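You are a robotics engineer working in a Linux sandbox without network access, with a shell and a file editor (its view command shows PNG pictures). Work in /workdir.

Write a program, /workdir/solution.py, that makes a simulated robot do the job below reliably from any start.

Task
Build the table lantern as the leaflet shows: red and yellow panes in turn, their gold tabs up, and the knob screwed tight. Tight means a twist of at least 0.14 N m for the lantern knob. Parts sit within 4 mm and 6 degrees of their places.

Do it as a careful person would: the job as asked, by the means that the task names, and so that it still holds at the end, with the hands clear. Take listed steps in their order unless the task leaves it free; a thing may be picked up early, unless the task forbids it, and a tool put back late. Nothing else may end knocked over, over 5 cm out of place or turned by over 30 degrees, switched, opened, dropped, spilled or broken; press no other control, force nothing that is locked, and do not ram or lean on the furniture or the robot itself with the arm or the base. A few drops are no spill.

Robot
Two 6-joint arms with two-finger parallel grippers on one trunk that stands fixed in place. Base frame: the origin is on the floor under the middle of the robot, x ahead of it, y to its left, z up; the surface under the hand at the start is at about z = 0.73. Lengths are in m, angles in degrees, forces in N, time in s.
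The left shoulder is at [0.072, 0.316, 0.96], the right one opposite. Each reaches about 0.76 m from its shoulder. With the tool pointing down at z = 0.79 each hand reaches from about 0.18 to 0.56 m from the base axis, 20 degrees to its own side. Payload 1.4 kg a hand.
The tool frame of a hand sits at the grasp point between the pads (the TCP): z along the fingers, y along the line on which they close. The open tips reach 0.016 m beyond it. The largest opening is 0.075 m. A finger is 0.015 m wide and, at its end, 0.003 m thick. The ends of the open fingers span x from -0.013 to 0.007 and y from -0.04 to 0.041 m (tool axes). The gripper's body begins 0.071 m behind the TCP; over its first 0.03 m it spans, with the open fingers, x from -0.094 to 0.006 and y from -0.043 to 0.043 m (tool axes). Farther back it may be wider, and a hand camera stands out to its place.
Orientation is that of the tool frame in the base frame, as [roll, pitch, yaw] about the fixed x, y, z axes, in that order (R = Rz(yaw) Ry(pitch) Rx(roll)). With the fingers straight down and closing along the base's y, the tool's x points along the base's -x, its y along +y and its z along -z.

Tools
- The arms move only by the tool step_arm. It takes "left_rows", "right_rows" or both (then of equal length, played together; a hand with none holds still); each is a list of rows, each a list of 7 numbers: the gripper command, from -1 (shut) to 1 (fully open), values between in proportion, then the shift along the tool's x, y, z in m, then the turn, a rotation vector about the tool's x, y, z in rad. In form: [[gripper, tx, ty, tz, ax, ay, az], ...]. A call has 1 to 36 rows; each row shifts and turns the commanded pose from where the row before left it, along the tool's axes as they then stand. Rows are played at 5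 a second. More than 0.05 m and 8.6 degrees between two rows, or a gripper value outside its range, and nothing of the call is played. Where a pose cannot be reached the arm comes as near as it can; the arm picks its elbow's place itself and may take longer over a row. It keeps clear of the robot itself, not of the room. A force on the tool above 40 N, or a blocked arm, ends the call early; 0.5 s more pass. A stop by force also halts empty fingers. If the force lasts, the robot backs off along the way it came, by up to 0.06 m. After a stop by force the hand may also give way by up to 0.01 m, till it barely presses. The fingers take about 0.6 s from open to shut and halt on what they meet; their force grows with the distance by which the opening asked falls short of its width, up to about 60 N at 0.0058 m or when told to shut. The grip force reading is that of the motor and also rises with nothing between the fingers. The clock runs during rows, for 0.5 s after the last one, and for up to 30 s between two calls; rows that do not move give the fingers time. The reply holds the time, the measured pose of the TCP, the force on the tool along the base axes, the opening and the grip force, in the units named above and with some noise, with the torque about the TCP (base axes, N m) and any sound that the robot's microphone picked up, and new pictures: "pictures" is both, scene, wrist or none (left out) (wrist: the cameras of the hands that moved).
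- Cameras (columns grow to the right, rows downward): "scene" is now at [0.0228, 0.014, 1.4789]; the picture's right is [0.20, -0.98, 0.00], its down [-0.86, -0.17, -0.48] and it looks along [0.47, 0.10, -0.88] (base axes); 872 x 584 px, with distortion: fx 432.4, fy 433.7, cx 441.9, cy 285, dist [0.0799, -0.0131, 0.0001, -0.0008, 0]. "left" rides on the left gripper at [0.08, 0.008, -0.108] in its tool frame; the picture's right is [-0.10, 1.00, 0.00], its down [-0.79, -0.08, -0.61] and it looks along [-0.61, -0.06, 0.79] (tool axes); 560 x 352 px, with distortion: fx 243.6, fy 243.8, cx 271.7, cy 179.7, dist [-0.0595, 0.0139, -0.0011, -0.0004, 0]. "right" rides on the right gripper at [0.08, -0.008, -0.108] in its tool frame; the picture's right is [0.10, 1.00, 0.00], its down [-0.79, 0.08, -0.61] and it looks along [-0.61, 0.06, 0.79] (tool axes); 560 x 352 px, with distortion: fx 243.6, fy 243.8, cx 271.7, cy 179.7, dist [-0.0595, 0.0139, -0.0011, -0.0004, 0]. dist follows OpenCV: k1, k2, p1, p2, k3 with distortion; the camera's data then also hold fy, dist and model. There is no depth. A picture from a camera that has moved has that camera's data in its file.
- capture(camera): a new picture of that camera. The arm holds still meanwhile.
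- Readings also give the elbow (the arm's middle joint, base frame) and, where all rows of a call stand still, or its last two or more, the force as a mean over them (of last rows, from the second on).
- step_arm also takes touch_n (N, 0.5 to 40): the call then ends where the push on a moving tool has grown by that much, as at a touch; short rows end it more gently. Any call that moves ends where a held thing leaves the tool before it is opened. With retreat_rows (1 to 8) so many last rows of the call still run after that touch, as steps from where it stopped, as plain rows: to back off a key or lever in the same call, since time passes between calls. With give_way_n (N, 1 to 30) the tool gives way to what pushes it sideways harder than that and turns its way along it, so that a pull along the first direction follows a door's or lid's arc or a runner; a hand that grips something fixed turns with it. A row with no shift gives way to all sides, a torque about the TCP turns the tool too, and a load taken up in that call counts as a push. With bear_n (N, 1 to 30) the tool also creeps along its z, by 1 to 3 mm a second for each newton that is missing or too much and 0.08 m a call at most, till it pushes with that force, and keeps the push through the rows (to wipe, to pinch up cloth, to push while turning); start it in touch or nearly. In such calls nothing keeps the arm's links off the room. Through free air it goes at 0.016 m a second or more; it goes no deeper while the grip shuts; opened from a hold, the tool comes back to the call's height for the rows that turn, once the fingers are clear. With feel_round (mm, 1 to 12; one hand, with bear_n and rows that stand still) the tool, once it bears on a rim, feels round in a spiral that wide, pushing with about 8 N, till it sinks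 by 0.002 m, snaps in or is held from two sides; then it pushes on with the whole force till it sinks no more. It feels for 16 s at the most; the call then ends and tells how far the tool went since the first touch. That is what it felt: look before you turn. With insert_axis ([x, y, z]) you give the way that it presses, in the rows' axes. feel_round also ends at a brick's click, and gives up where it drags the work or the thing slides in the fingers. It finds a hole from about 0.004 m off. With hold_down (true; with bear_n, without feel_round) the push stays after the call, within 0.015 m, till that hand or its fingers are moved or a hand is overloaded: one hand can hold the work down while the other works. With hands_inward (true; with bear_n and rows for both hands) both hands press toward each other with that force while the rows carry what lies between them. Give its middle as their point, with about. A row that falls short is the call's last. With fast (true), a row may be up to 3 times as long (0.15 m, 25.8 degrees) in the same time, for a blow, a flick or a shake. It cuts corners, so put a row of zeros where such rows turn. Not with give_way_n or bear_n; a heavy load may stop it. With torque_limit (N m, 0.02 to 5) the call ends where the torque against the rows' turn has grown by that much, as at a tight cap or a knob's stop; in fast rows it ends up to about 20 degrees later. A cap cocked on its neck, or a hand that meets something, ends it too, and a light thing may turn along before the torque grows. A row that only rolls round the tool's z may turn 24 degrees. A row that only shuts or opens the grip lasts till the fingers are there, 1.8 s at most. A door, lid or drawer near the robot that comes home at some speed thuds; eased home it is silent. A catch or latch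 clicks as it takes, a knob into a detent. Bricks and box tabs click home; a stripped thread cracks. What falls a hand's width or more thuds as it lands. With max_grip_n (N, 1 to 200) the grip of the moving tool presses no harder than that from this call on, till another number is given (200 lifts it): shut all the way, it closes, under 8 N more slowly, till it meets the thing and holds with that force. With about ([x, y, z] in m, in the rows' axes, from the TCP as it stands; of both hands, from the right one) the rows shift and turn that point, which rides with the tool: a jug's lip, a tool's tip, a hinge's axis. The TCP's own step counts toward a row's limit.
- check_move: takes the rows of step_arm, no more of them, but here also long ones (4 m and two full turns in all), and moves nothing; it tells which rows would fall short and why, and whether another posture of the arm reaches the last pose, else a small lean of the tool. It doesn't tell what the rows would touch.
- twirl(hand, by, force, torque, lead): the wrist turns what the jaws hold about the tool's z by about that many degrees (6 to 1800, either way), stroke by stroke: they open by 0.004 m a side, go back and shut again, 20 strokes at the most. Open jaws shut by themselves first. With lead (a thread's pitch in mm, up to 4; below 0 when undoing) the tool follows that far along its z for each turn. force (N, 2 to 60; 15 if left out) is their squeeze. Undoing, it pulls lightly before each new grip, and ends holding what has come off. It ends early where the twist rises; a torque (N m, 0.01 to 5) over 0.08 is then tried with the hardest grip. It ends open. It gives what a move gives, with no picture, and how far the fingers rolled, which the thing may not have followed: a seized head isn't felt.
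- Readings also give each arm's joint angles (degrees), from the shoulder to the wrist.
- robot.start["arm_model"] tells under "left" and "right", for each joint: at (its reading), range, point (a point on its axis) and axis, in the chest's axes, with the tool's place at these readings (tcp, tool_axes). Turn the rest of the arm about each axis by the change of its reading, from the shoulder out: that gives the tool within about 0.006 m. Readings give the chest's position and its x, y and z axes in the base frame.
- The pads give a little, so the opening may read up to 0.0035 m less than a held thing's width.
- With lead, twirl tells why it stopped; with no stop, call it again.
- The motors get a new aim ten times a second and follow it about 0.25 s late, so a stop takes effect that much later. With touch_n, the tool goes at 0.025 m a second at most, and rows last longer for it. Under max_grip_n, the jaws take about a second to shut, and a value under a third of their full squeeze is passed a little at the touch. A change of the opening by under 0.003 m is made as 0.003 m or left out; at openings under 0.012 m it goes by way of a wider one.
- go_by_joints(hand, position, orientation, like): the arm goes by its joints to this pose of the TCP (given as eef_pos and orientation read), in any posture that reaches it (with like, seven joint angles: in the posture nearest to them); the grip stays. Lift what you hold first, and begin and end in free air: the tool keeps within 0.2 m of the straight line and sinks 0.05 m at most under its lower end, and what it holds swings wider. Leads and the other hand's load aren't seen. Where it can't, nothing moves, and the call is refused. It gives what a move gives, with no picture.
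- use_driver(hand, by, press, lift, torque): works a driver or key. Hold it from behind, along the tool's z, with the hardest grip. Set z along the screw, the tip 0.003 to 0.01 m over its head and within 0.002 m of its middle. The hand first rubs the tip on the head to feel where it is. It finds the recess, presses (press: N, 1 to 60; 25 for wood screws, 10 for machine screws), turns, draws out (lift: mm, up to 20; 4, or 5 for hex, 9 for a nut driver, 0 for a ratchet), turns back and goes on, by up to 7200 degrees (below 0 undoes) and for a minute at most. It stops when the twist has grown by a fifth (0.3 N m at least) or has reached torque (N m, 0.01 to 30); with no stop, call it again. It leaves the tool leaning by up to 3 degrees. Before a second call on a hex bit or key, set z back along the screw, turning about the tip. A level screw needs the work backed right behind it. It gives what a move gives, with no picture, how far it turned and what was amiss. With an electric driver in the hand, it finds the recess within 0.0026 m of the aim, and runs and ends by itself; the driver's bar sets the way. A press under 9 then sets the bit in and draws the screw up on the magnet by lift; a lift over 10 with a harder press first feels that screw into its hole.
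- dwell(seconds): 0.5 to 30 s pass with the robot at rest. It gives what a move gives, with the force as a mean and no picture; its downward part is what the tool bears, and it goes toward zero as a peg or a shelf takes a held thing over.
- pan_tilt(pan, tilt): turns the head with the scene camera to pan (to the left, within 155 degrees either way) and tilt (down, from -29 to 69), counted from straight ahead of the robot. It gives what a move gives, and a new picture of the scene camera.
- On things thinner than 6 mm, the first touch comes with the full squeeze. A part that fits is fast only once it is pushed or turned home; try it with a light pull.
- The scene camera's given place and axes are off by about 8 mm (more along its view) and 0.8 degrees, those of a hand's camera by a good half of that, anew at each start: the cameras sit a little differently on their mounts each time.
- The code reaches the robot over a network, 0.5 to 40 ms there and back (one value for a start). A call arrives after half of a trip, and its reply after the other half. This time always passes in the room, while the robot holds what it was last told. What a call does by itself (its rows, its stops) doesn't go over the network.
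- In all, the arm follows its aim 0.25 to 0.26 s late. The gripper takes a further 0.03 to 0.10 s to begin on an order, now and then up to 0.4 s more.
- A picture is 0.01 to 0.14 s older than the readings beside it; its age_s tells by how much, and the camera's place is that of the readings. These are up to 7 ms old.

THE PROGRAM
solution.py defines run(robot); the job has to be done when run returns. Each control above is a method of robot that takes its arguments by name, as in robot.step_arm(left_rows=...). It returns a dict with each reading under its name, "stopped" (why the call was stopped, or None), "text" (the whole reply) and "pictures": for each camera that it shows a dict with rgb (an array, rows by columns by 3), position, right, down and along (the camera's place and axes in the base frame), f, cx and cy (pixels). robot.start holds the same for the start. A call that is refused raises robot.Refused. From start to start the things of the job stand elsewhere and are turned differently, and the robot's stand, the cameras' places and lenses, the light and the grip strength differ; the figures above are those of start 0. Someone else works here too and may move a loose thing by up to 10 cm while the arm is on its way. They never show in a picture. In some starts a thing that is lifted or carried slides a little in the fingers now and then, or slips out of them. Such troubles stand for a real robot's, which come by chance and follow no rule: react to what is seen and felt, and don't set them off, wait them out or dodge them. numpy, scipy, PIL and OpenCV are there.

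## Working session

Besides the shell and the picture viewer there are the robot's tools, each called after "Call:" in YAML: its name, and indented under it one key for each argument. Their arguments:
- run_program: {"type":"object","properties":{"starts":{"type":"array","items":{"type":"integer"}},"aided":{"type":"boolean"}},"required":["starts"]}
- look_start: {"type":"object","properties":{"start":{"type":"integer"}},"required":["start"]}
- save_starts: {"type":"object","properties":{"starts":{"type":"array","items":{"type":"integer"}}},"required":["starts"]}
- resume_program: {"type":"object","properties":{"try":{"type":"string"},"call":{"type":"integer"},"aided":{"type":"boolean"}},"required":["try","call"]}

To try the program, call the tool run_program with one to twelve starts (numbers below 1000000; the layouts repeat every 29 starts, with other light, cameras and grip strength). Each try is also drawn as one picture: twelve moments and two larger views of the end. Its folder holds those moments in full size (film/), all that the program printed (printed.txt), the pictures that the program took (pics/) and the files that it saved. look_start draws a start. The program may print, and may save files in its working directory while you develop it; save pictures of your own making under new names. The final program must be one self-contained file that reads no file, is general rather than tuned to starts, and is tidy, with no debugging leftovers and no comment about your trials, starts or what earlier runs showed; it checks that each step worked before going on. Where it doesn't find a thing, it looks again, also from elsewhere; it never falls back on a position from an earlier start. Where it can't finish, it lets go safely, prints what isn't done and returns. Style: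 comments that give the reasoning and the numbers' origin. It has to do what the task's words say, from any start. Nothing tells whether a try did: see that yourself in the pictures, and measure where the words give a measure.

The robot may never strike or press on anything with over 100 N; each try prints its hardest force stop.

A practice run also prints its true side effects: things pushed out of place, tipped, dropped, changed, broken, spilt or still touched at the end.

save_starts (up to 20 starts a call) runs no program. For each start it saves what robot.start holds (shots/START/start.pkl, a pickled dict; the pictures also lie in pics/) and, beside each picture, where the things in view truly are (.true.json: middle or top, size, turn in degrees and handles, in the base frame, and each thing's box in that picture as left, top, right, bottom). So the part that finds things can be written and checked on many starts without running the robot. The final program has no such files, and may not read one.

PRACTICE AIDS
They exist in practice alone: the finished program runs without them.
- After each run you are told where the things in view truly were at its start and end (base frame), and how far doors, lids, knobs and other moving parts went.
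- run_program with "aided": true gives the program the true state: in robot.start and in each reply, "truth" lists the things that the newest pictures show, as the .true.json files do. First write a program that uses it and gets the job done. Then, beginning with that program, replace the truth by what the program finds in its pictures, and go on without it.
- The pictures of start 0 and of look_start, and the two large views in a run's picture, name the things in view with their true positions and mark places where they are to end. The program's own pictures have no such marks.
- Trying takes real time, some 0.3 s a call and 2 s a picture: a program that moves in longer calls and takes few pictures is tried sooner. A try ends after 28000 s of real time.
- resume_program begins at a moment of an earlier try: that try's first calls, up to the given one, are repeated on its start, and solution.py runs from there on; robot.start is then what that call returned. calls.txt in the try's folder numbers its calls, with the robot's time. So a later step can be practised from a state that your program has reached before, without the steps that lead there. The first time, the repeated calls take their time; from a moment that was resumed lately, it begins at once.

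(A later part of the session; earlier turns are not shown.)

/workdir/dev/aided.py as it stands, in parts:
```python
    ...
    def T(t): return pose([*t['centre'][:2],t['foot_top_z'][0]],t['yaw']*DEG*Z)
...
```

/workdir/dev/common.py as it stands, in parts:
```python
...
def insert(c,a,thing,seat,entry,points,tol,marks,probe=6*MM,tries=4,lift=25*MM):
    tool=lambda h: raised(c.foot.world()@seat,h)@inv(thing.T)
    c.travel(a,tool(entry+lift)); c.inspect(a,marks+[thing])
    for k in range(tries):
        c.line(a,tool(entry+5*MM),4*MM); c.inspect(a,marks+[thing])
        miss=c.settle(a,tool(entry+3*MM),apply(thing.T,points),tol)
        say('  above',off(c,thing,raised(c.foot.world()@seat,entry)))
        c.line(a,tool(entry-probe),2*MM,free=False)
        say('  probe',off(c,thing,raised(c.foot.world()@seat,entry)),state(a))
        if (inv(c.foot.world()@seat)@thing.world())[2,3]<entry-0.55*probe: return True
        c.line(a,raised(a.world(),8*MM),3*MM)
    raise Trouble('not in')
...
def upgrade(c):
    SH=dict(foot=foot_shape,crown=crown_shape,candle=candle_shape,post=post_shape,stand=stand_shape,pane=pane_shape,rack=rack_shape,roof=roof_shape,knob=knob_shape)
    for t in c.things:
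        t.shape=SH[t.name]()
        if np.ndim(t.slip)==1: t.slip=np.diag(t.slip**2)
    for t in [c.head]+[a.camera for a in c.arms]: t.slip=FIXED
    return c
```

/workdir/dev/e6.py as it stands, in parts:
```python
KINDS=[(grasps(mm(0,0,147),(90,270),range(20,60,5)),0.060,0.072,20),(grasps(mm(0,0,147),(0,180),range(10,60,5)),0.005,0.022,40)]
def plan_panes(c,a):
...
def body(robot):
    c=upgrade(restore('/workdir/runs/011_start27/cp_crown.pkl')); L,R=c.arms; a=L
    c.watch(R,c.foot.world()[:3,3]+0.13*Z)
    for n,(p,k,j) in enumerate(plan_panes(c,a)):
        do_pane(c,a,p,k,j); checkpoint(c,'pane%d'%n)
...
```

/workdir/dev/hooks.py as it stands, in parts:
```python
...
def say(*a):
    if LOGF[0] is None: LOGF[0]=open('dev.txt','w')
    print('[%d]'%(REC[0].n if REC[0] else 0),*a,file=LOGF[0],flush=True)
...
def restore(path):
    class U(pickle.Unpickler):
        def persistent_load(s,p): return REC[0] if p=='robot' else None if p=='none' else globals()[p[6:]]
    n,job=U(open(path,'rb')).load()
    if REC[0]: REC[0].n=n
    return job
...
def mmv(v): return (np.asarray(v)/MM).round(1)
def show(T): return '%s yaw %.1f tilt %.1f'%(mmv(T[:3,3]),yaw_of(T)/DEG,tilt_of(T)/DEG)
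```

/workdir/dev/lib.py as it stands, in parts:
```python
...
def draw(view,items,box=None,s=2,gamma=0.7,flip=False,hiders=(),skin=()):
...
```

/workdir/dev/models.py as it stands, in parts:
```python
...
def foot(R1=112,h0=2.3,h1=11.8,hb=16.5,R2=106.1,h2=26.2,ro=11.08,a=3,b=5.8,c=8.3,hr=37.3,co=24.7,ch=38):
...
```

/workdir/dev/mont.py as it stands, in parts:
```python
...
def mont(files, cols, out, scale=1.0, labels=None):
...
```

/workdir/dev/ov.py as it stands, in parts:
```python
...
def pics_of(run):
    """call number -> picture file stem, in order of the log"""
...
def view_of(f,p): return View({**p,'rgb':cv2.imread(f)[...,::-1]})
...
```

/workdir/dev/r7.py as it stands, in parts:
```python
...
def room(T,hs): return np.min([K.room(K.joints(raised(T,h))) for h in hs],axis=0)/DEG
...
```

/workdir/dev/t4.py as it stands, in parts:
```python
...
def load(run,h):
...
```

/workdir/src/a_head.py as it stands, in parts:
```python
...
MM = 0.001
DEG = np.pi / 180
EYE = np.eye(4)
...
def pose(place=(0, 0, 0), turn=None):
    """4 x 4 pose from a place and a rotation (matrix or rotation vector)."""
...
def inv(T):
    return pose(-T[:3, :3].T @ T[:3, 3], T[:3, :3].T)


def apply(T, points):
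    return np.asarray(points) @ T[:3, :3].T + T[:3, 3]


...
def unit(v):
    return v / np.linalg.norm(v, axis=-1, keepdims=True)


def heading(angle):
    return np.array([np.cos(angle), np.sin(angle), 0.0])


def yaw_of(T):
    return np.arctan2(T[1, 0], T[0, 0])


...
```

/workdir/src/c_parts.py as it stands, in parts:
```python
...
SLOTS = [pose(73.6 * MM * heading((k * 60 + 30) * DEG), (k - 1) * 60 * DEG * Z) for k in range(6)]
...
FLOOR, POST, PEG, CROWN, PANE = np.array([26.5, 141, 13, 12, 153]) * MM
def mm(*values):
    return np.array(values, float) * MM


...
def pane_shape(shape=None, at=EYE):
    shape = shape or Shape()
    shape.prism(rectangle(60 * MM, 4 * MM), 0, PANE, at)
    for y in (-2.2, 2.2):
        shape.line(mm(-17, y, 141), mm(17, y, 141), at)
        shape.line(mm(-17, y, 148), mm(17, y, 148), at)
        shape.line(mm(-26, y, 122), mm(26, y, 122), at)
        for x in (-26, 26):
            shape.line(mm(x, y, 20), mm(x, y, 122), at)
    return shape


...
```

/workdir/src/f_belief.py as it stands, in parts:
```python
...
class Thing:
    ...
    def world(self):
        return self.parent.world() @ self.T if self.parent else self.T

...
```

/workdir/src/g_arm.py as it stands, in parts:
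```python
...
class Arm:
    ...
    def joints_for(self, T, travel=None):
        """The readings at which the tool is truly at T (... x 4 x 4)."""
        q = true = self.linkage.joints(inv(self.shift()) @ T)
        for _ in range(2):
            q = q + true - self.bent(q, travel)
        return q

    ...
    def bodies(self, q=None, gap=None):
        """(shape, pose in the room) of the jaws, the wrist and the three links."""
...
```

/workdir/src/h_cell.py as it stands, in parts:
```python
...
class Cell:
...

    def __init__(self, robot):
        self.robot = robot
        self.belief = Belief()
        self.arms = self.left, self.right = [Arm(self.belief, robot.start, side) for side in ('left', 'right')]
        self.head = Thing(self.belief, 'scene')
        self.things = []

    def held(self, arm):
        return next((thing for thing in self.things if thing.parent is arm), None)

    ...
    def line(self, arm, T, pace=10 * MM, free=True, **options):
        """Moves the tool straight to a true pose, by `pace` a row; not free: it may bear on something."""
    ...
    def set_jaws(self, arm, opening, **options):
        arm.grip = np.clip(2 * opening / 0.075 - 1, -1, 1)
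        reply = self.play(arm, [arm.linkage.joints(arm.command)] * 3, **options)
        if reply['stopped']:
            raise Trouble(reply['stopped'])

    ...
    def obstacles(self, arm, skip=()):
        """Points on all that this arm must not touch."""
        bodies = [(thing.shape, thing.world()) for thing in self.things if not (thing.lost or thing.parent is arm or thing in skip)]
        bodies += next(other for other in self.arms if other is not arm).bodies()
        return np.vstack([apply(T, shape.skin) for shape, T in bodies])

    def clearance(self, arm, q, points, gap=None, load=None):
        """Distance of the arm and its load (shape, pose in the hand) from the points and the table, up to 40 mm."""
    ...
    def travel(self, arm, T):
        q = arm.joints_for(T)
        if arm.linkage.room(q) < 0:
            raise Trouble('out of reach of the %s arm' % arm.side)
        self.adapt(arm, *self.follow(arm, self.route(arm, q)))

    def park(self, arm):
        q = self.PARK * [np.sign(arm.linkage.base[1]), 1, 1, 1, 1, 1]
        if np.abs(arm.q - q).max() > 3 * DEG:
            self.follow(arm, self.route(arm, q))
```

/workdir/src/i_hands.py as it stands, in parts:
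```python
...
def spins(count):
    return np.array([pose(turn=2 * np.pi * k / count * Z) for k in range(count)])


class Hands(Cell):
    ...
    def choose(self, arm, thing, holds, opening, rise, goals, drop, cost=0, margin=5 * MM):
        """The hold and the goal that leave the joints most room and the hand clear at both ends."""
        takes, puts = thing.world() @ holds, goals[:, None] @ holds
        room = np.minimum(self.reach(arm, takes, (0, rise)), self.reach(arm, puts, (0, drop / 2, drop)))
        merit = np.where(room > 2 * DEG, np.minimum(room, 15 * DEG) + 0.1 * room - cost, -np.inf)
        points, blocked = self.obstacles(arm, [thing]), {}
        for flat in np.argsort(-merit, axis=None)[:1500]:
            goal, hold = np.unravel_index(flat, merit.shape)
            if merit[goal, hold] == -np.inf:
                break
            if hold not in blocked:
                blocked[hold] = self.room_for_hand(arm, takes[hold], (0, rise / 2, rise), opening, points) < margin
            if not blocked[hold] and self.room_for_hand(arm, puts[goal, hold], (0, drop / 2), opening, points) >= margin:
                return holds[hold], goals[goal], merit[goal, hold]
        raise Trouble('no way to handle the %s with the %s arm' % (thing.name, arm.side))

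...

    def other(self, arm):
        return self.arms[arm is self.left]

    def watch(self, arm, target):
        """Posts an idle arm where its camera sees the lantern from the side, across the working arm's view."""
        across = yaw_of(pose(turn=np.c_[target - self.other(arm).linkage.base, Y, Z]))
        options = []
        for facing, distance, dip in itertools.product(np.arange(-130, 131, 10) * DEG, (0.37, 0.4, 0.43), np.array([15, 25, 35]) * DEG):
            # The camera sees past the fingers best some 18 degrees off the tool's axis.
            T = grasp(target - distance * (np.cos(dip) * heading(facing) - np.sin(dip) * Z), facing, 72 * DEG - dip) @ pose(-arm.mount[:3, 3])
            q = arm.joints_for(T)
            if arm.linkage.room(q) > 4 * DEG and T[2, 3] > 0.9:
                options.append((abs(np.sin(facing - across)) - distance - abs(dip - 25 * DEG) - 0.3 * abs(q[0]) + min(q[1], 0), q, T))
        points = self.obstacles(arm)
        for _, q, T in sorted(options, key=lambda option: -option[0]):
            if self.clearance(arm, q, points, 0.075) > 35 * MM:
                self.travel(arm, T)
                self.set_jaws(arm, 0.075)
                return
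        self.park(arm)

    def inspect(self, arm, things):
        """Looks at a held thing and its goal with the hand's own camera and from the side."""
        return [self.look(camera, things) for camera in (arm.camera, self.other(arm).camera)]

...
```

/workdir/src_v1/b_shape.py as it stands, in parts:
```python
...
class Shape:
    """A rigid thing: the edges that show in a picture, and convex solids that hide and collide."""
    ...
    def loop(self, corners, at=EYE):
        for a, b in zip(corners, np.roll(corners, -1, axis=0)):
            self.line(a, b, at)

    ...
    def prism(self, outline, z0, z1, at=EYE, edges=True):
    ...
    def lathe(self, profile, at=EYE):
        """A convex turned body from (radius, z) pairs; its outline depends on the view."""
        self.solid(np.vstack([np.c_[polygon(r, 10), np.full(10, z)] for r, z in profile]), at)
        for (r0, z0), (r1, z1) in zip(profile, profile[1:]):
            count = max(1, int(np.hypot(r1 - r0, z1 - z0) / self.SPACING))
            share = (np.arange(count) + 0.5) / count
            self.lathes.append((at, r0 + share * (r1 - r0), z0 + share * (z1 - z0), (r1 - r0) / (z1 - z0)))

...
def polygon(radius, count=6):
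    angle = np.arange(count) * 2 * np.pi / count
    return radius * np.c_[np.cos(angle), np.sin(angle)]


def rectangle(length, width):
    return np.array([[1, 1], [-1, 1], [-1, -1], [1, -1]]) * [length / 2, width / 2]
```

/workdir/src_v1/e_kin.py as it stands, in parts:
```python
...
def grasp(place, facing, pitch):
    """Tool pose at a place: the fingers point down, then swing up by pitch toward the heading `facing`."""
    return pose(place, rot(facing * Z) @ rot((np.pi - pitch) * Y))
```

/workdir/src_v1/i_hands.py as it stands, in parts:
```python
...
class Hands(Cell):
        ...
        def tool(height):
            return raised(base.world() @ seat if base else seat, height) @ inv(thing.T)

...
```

View /workdir/view/a.png

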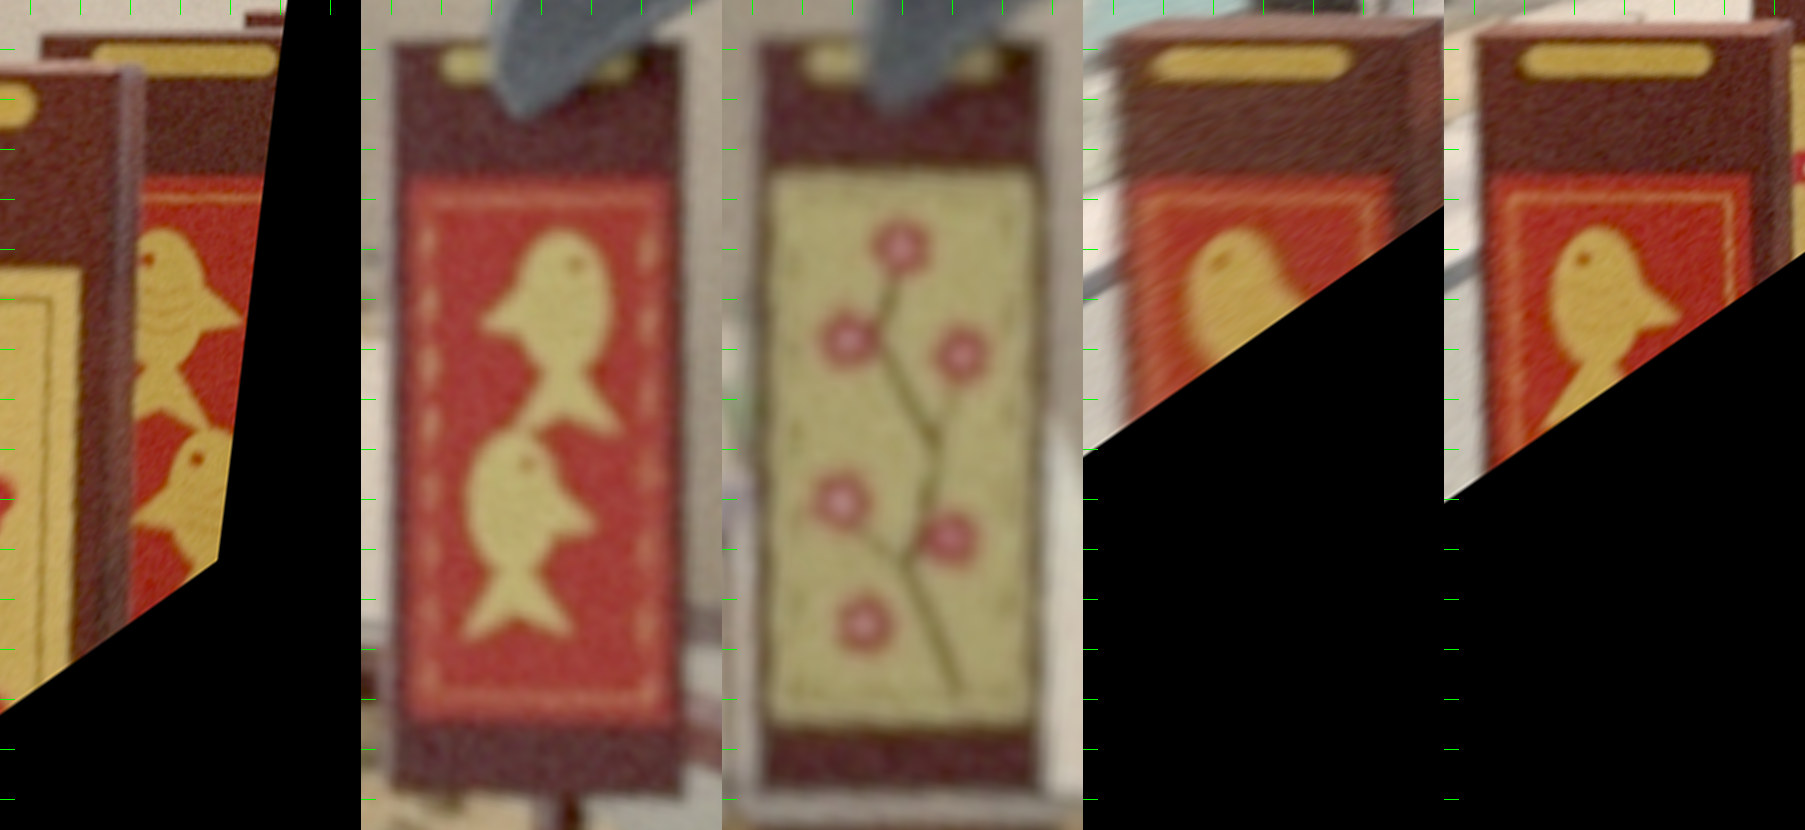

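```bash
cd /workdir && python3 - <<'EOF'
def sub(f,a,b,n=1):
    s=open(f).read(); assert a in s,(f,a); open(f,'w').write(s.replace(a,b))
sub('src/c_parts.py','''    shape.prism(rectangle(60 * MM, 4 * MM), 0, PANE, at)
    for y in (-2.2, 2.2):
        shape.line(mm(-17, y, 141), mm(17, y, 141), at)
        shape.line(mm(-17, y, 148), mm(17, y, 148), at)
        shape.line(mm(-26, y, 122), mm(26, y, 122), at)
        for x in (-26, 26):
            shape.line(mm(x, y, 20), mm(x, y, 122), at)
''','''    shape.prism(rectangle(59.6 * MM, 5 * MM), 0, PANE, at)
    for y in (-2.5, 2.5):
        shape.loop(mm((-26.3, y, 14.5), (26.3, y, 14.5), (26.3, y, 124.5), (-26.3, y, 124.5)), at)
        for z in (144.3, 150.7):
            shape.line(mm(-16, y, z), mm(16, y, z), at)
''')
sub('src/i_hands.py','''        merit = np.where(room > 2 * DEG, np.minimum(room, 15 * DEG) + 0.1 * room - cost, -np.inf)
''','''        # Pitched by more than 30 degrees, the hand's camera no longer sees what lies below the fingers.
        blind = np.maximum(np.arccos(-puts[..., 2, 2].clip(-1, 1)) - 30 * DEG, 0)
        merit = np.where(room > 2 * DEG, np.minimum(room, 15 * DEG) + 0.1 * room - 0.4 * blind - cost, -np.inf)
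''')
sub('src/i_hands.py','''    def watch(self, arm, target):
        """Posts an idle arm where its camera sees the lantern from the side, across the working arm's view."""
        across = yaw_of(pose(turn=np.c_[target - self.other(arm).linkage.base, Y, Z]))
''','''    def watch(self, arm, target, work):
        """Posts an idle arm where its camera sees a place from the side, across the view of the tool at `work`."""
        across = yaw_of(work)
        seen = apply(inv(arm.camera.world()), target)
        sight = target - arm.camera.world()[:3, 3]
        if 0.33 < seen[2] < 0.46 and abs(seen[0]) < 0.1 and -0.22 < seen[1] < -0.05 and abs(unit(sight[:2]) @ heading(across)[:2]) < 0.6:
            return
''')
sub('src/i_hands.py','(arm.camera, self.other(arm).camera)]','(self.other(arm).camera, arm.camera, self.head)]')
sub('dev/common.py','''    c.travel(a,tool(entry+lift))''','''    c.watch(c.other(a),c.foot.world()[:3,3]+0.13*Z,tool(0)); say('  watcher',show(c.other(a).world()),'work',show(tool(0)))
    c.travel(a,tool(entry+lift))''')
sub('dev/e6.py','''    c.watch(R,c.foot.world()[:3,3]+0.13*Z)
''','')
sub('dev/e6.py','range(20,60,5)','range(20,50,5)'); sub('dev/e6.py','range(10,60,5)','range(10,45,5)')
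EOF
./build.sh aided common e6 && python3 - <<'EOF'
exec(open('/workdir/dev/fake.py').read())
print([t for t in pickle.load(open('/workdir/runs/012_start27/log.pkl','rb'))[-1][2].get('truth',[])][:1])
c=upgrade(restore('/workdir/runs/011_start27/cp_crown.pkl')); L,R=c.arms;a=L
def tr(a,T): a.q=a.joints_for(T); print('   ',a.side,show(T),a.q/DEG,'cam',mmv((T@a.mount)[:3,3]))
c.travel=tr; c.set_jaws=lambda *a:None; c.park=lambda a:print('park')
for p,k,j in plan_panes(c,a):
    H,w,op,sq=KINDS[j]
    try:
        hold,goal,m=c.choose(a,p,H,op,0.035,c.foot.world()@SLOTS[k]@pose((FLOOR+0.006)*Z)@spins(2),0.15,margin=0.001); print('pane',k,j,'merit',m/DEG,show(p.world()@hold),show(goal@hold))
        c.watch(R,c.foot.world()[:3,3]+0.13*Z,goal@hold)
    except Trouble as e: print(k,j,e)
    p.lost=True
EOF
```

```text
1342 solution.py
[{'name': 'lantern foot', 'centre': [0.351, 0.059, 0.75], 'size': [0.224, 0.194, 0.04], 'yaw': -72.0, 'tilt': 0, 'foot_top_z': [0.73, 0.77]}]
[[24. 20. 28. 31. 28. 21.]
 [24. 20. 28. 31. 28. 21.]
 [24. 20. 25. 30. 25. 21.]
 [24. 20. 21. 28. 21. 21.]
 [24. 20. 14. 26. 14. 19.]
 [21. 20. -1. 21.  4. 19.]]
pane 1 1 merit 14.777270427807368 [338.1 503.1 897.5] yaw -95.0 tilt 145.0 [418.4  85.6 916.1] yaw 107.9 tilt 145.0
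    right [ 149.4   31.3 1000.9] yaw -170.0 tilt 133.0 [91.55  6.36 96.87 64.03 44.64 78.72] cam [  19.5    0.5 1016.4]
pane 2 1 merit 17.407179244486898 [383.2 501.  897.9] yaw -93.6 tilt 150.1 [361.3 131.4 916.5] yaw 167.9 tilt 150.0
    right [ 341.9 -197.7 1026.3] yaw -90.0 tilt 133.0 [  1.94  -0.58  98.97  75.83 -48.41 -86.3 ] cam [ 349.7 -331.  1041.7]
pane 4 1 merit 17.305035373479633 [438.8 497.2 897.9] yaw -94.9 tilt 150.0 [278.5  39.8 916.5] yaw 107.9 tilt 150.0
    right [ 149.4   31.3 1000.9] yaw -170.0 tilt 133.0 [91.55  6.36 96.87 64.03 44.64 78.72] cam [  19.5    0.5 1016.4]
pane 5 1 merit 16.2744147704157 [483.4 494.3 898. ] yaw -93.9 tilt 150.1 [330.4 -12.5 916.4] yaw 167.9 tilt 150.0
    right [ 341.9 -197.7 1026.3] yaw -90.0 tilt 133.0 [  1.94  -0.58  98.97  75.83 -48.41 -86.3 ] cam [ 349.7 -331.  1041.7]
pane 3 0 merit 16.82718423747011 [529.5 495.2 897.9] yaw 176.0 tilt 149.6 [292.2 110.7 916.5] yaw 137.9 tilt 150.0
    right [ 341.9 -197.7 1026.3] yaw -90.0 tilt 133.0 [  1.94  -0.58  98.97  75.83 -48.41 -86.3 ] cam [ 349.7 -331.  1041.7]
pane 0 0 merit 14.121863881958102 [579.5 492.  897.6] yaw 176.1 tilt 144.9 [401.   12.3 916. ] yaw 137.9 tilt 145.0
    right [ 341.9 -197.7 1026.3] yaw -90.0 tilt 133.0 [  1.94  -0.58  98.97  75.83 -48.41 -86.3 ] cam [ 349.7 -331.  1041.7]
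```

```bash
cd /workdir && cat > dev/p3.py <<'EOF'
import sys; sys.path.insert(0,'/workdir/dev')
from ov import *
sh=Shape(); sh.prism(np.array([[135,440],[-250,440],[-250,-440],[135,-440]])*MM,0.7,0.893); sh.lathe(mm((32,893),(32,1400)),pose(mm(-10,0,0)))
ims=[]
for r,n in (('012',256),('012',319),('011',240),('011',204)):
    run=glob.glob('/workdir/runs/%s*'%r)[0]; P=pics_of(run); obs=pickle.load(open(run+'/obs.pkl','rb'))
    o=[o for o in obs if o['n']==n][0]; v=view_of(*P[n])
    ims.append(draw(v,[(sh,inv(o['camT']))],s=2 if o['cam']!='scene' else 1.28,flip=o['cam']!='scene'))
mont(ims[:3],2,'/workdir/view/a.png',0.9)
EOF
python3 dev/p3.py
```

```text
(no output)
```

View /workdir/view/a.png

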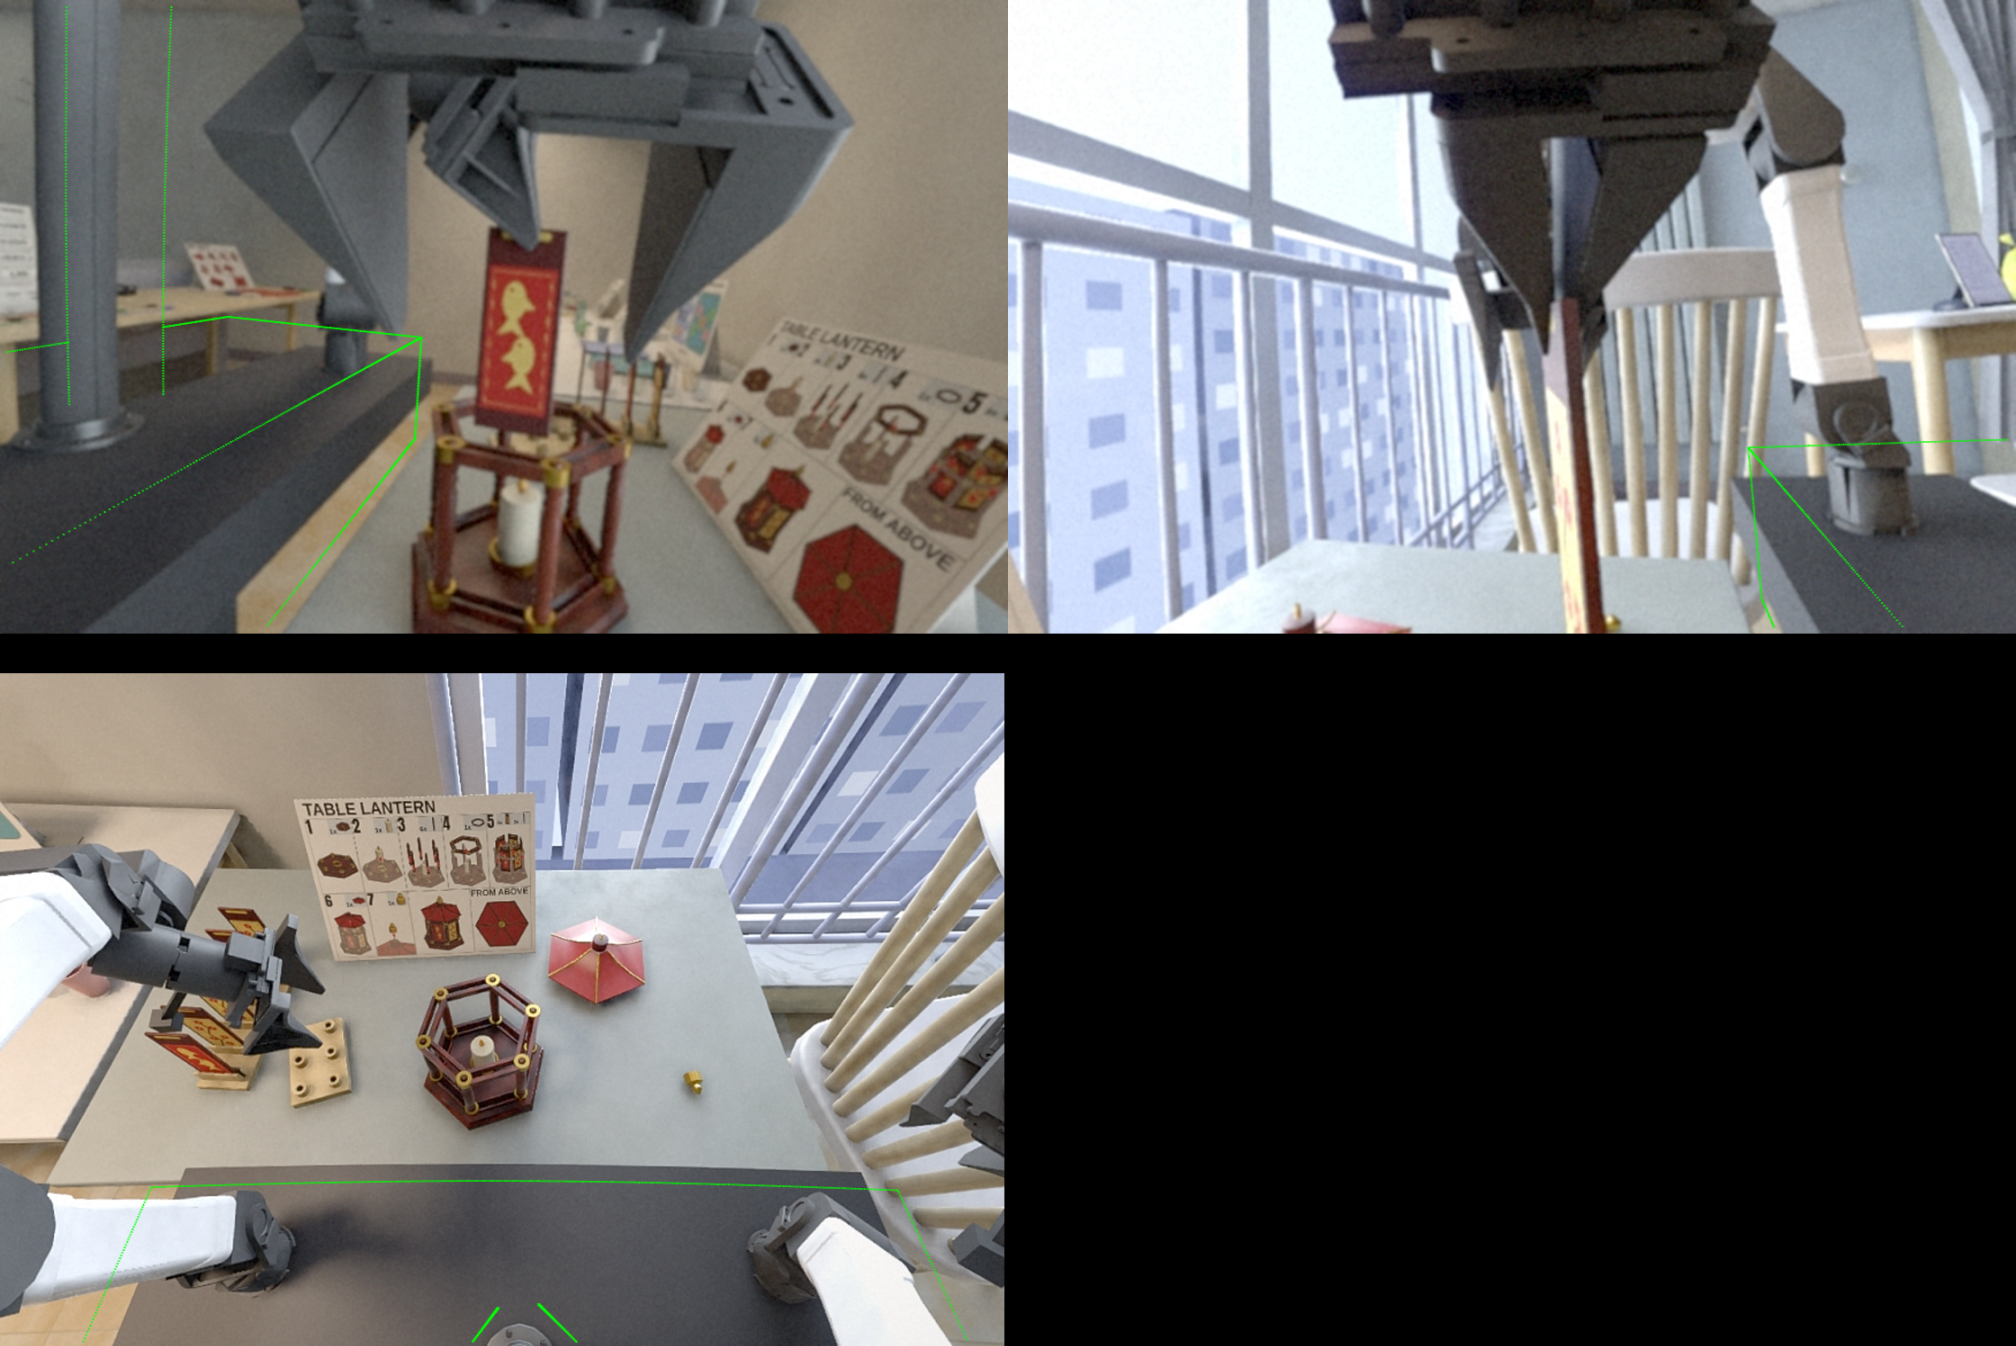

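```bash
cd /workdir && python3 - <<'EOF'
def sub(f,a,b,n=1):
    s=open(f).read(); assert a in s,(f,a); open(f,'w').write(s.replace(a,b))
s=open('src/i_hands.py').read()
a=s.index('    def watch('); b=s.index('    def inspect(')
s=s[:a]+'''    def watch(self, arm, target):
        """Posts an idle arm where its camera sees a place from the side, across the head's line of sight."""
        seen = apply(inv(arm.camera.world()), target)
        if 0.33 < seen[2] < 0.44 and abs(seen[0]) < 0.06 and -0.2 < seen[1] < -0.07 and arm.gap > 0.07:
            return
        inward, options = -np.sign(arm.linkage.base[1]), []
        for facing, distance, dip in itertools.product(np.arange(50, 131, 10) * DEG, (0.37, 0.4, 0.43), np.array([15, 25, 35]) * DEG):
            sight = np.cos(dip) * heading(inward * facing) - np.sin(dip) * Z
            # The camera sees past the fingers best some 18 degrees off the tool's axis.
            T = grasp(target - distance * sight, inward * facing, 72 * DEG - dip) @ pose(-arm.mount[:3, 3])
            q = arm.joints_for(T)
            if arm.linkage.room(q) > 4 * DEG:
                # The elbow should stay over the robot's own platform, away from the furniture beside it.
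                options.append((np.sin(facing) - distance - abs(dip - 25 * DEG) + min(inward * q[0], 0) + min(q[1], 0), q, T))
        points = self.obstacles(arm)
        for _, q, T in sorted(options, key=lambda option: -option[0]):
            if self.clearance(arm, q, points, 0.075) > 35 * MM:
                self.travel(arm, T)
                self.set_jaws(arm, 0.075)
                return
        self.park(arm)

'''+s[b:]
open('src/i_hands.py','w').write(s)
open('src/c_parts.py','a').write('''

def trunk_shape():
    """The robot's own platform and the pole of its head, in the room's frame."""
    shape = Shape()
    for y in np.arange(-387, 388, 86):
        shape.prism(rectangle(130 * MM, 86 * MM), 0.77, 0.872, pose(mm(100, y, 0)), edges=False)
    for z in np.arange(0.87, 1.5, 0.1):
        shape.prism(polygon(36 * MM, 8), z, z + 0.1, pose(mm(-55, 0, 0)), edges=False)
    return shape
''')
sub('src/h_cell.py',"        bodies += next(other for other in self.arms if other is not arm).bodies()\n","        bodies += self.other(arm).bodies() + [(self.TRUNK, EYE)]\n")
sub('src/h_cell.py',"    def __init__(self, robot):","    TRUNK = trunk_shape()\n\n    def __init__(self, robot):")
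sub('src/h_cell.py',"    def held(self, arm):","    def other(self, arm):\n        return self.arms[arm is self.left]\n\n    def held(self, arm):")
sub('src/i_hands.py',"    def other(self, arm):\n        return self.arms[arm is self.left]\n\n","")
sub('dev/common.py',"+0.13*Z,tool(0)); say('  watcher',show(c.other(a).world()),'work',show(tool(0)))","+0.13*Z)")
EOF
./build.sh aided common e6
```

```text
1354 solution.py
```

Call:
resume_program:
  try: "011_start27"
  call: 240
  aided: true

```text
start 27: the program ran to its end; ended at 800 s after 215 calls; force stops 0; side effects: none; picture: runs/013_start27/film.png
truly, at the start (base frame, m): lantern foot middle [0.399, 0.136, 0.75], turned -92.0 degrees; battery candle middle [0.544, 0.077, 0.777], turned 3.0 degrees; lantern post middle [0.305, 0.367, 0.82], turned -163.0 degrees; lantern post middle [0.358, 0.383, 0.82], turned -163.0 degrees; lantern post middle [0.41, 0.4, 0.82], turned -163.0 degrees; lantern post middle [0.321, 0.315, 0.82], turned -163.0 degrees; lantern post middle [0.374, 0.332, 0.82], turned -163.0 degrees; lantern post middle [0.426, 0.348, 0.82], turned -163.0 degrees; fish pane middle [0.336, 0.507, 0.82], turned -94.0 degrees; blossom pane middle [0.384, 0.504, 0.82], turned -94.0 degrees; fish pane middle [0.483, 0.497, 0.82], turned -94.0 degrees; blossom pane middle [0.436, 0.5, 0.82], turned -94.0 degrees; fish pane middle [0.533, 0.494, 0.82], turned -94.0 degrees; blossom pane middle [0.583, 0.491, 0.82], turned -94.0 degrees; crown frame middle [0.34, -0.144, 0.736], turned -71.0 degrees; lantern roof middle [0.583, -0.159, 0.779], turned -6.0 degrees
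truly, at the end (base frame, m): lantern foot middle [0.351, 0.059, 0.75], turned -72.0 degrees; battery candle middle [0.352, 0.059, 0.803], turned -88.0 degrees; lantern post middle [0.434, 0.041, 0.827], turned 79.0 degrees; lantern post middle [0.408, 0.122, 0.827], turned -133.0 degrees; lantern post middle [0.325, 0.14, 0.827], turned 120.0 degrees; lantern post middle [0.377, -0.022, 0.827], turned -133.0 degrees; lantern post middle [0.294, -0.005, 0.827], turned 154.0 degrees; lantern post middle [0.268, 0.076, 0.827], turned 168.0 degrees; fish pane middle [0.421, 0.083, 0.832], turned 108.0 degrees; blossom pane middle [0.365, 0.131, 0.832], turned 168.0 degrees; fish pane middle [0.334, -0.013, 0.832], turned 168.0 degrees; blossom pane middle [0.281, 0.037, 0.832], turned 108.0 degrees; fish pane middle [0.298, 0.109, 0.832], turned -132.0 degrees; blossom pane middle [0.405, 0.008, 0.832], turned -132.0 degrees; crown frame middle [0.351, 0.058, 0.891], turned -72.0 degrees; lantern roof middle [0.583, -0.159, 0.779], turned -6.0 degrees
```

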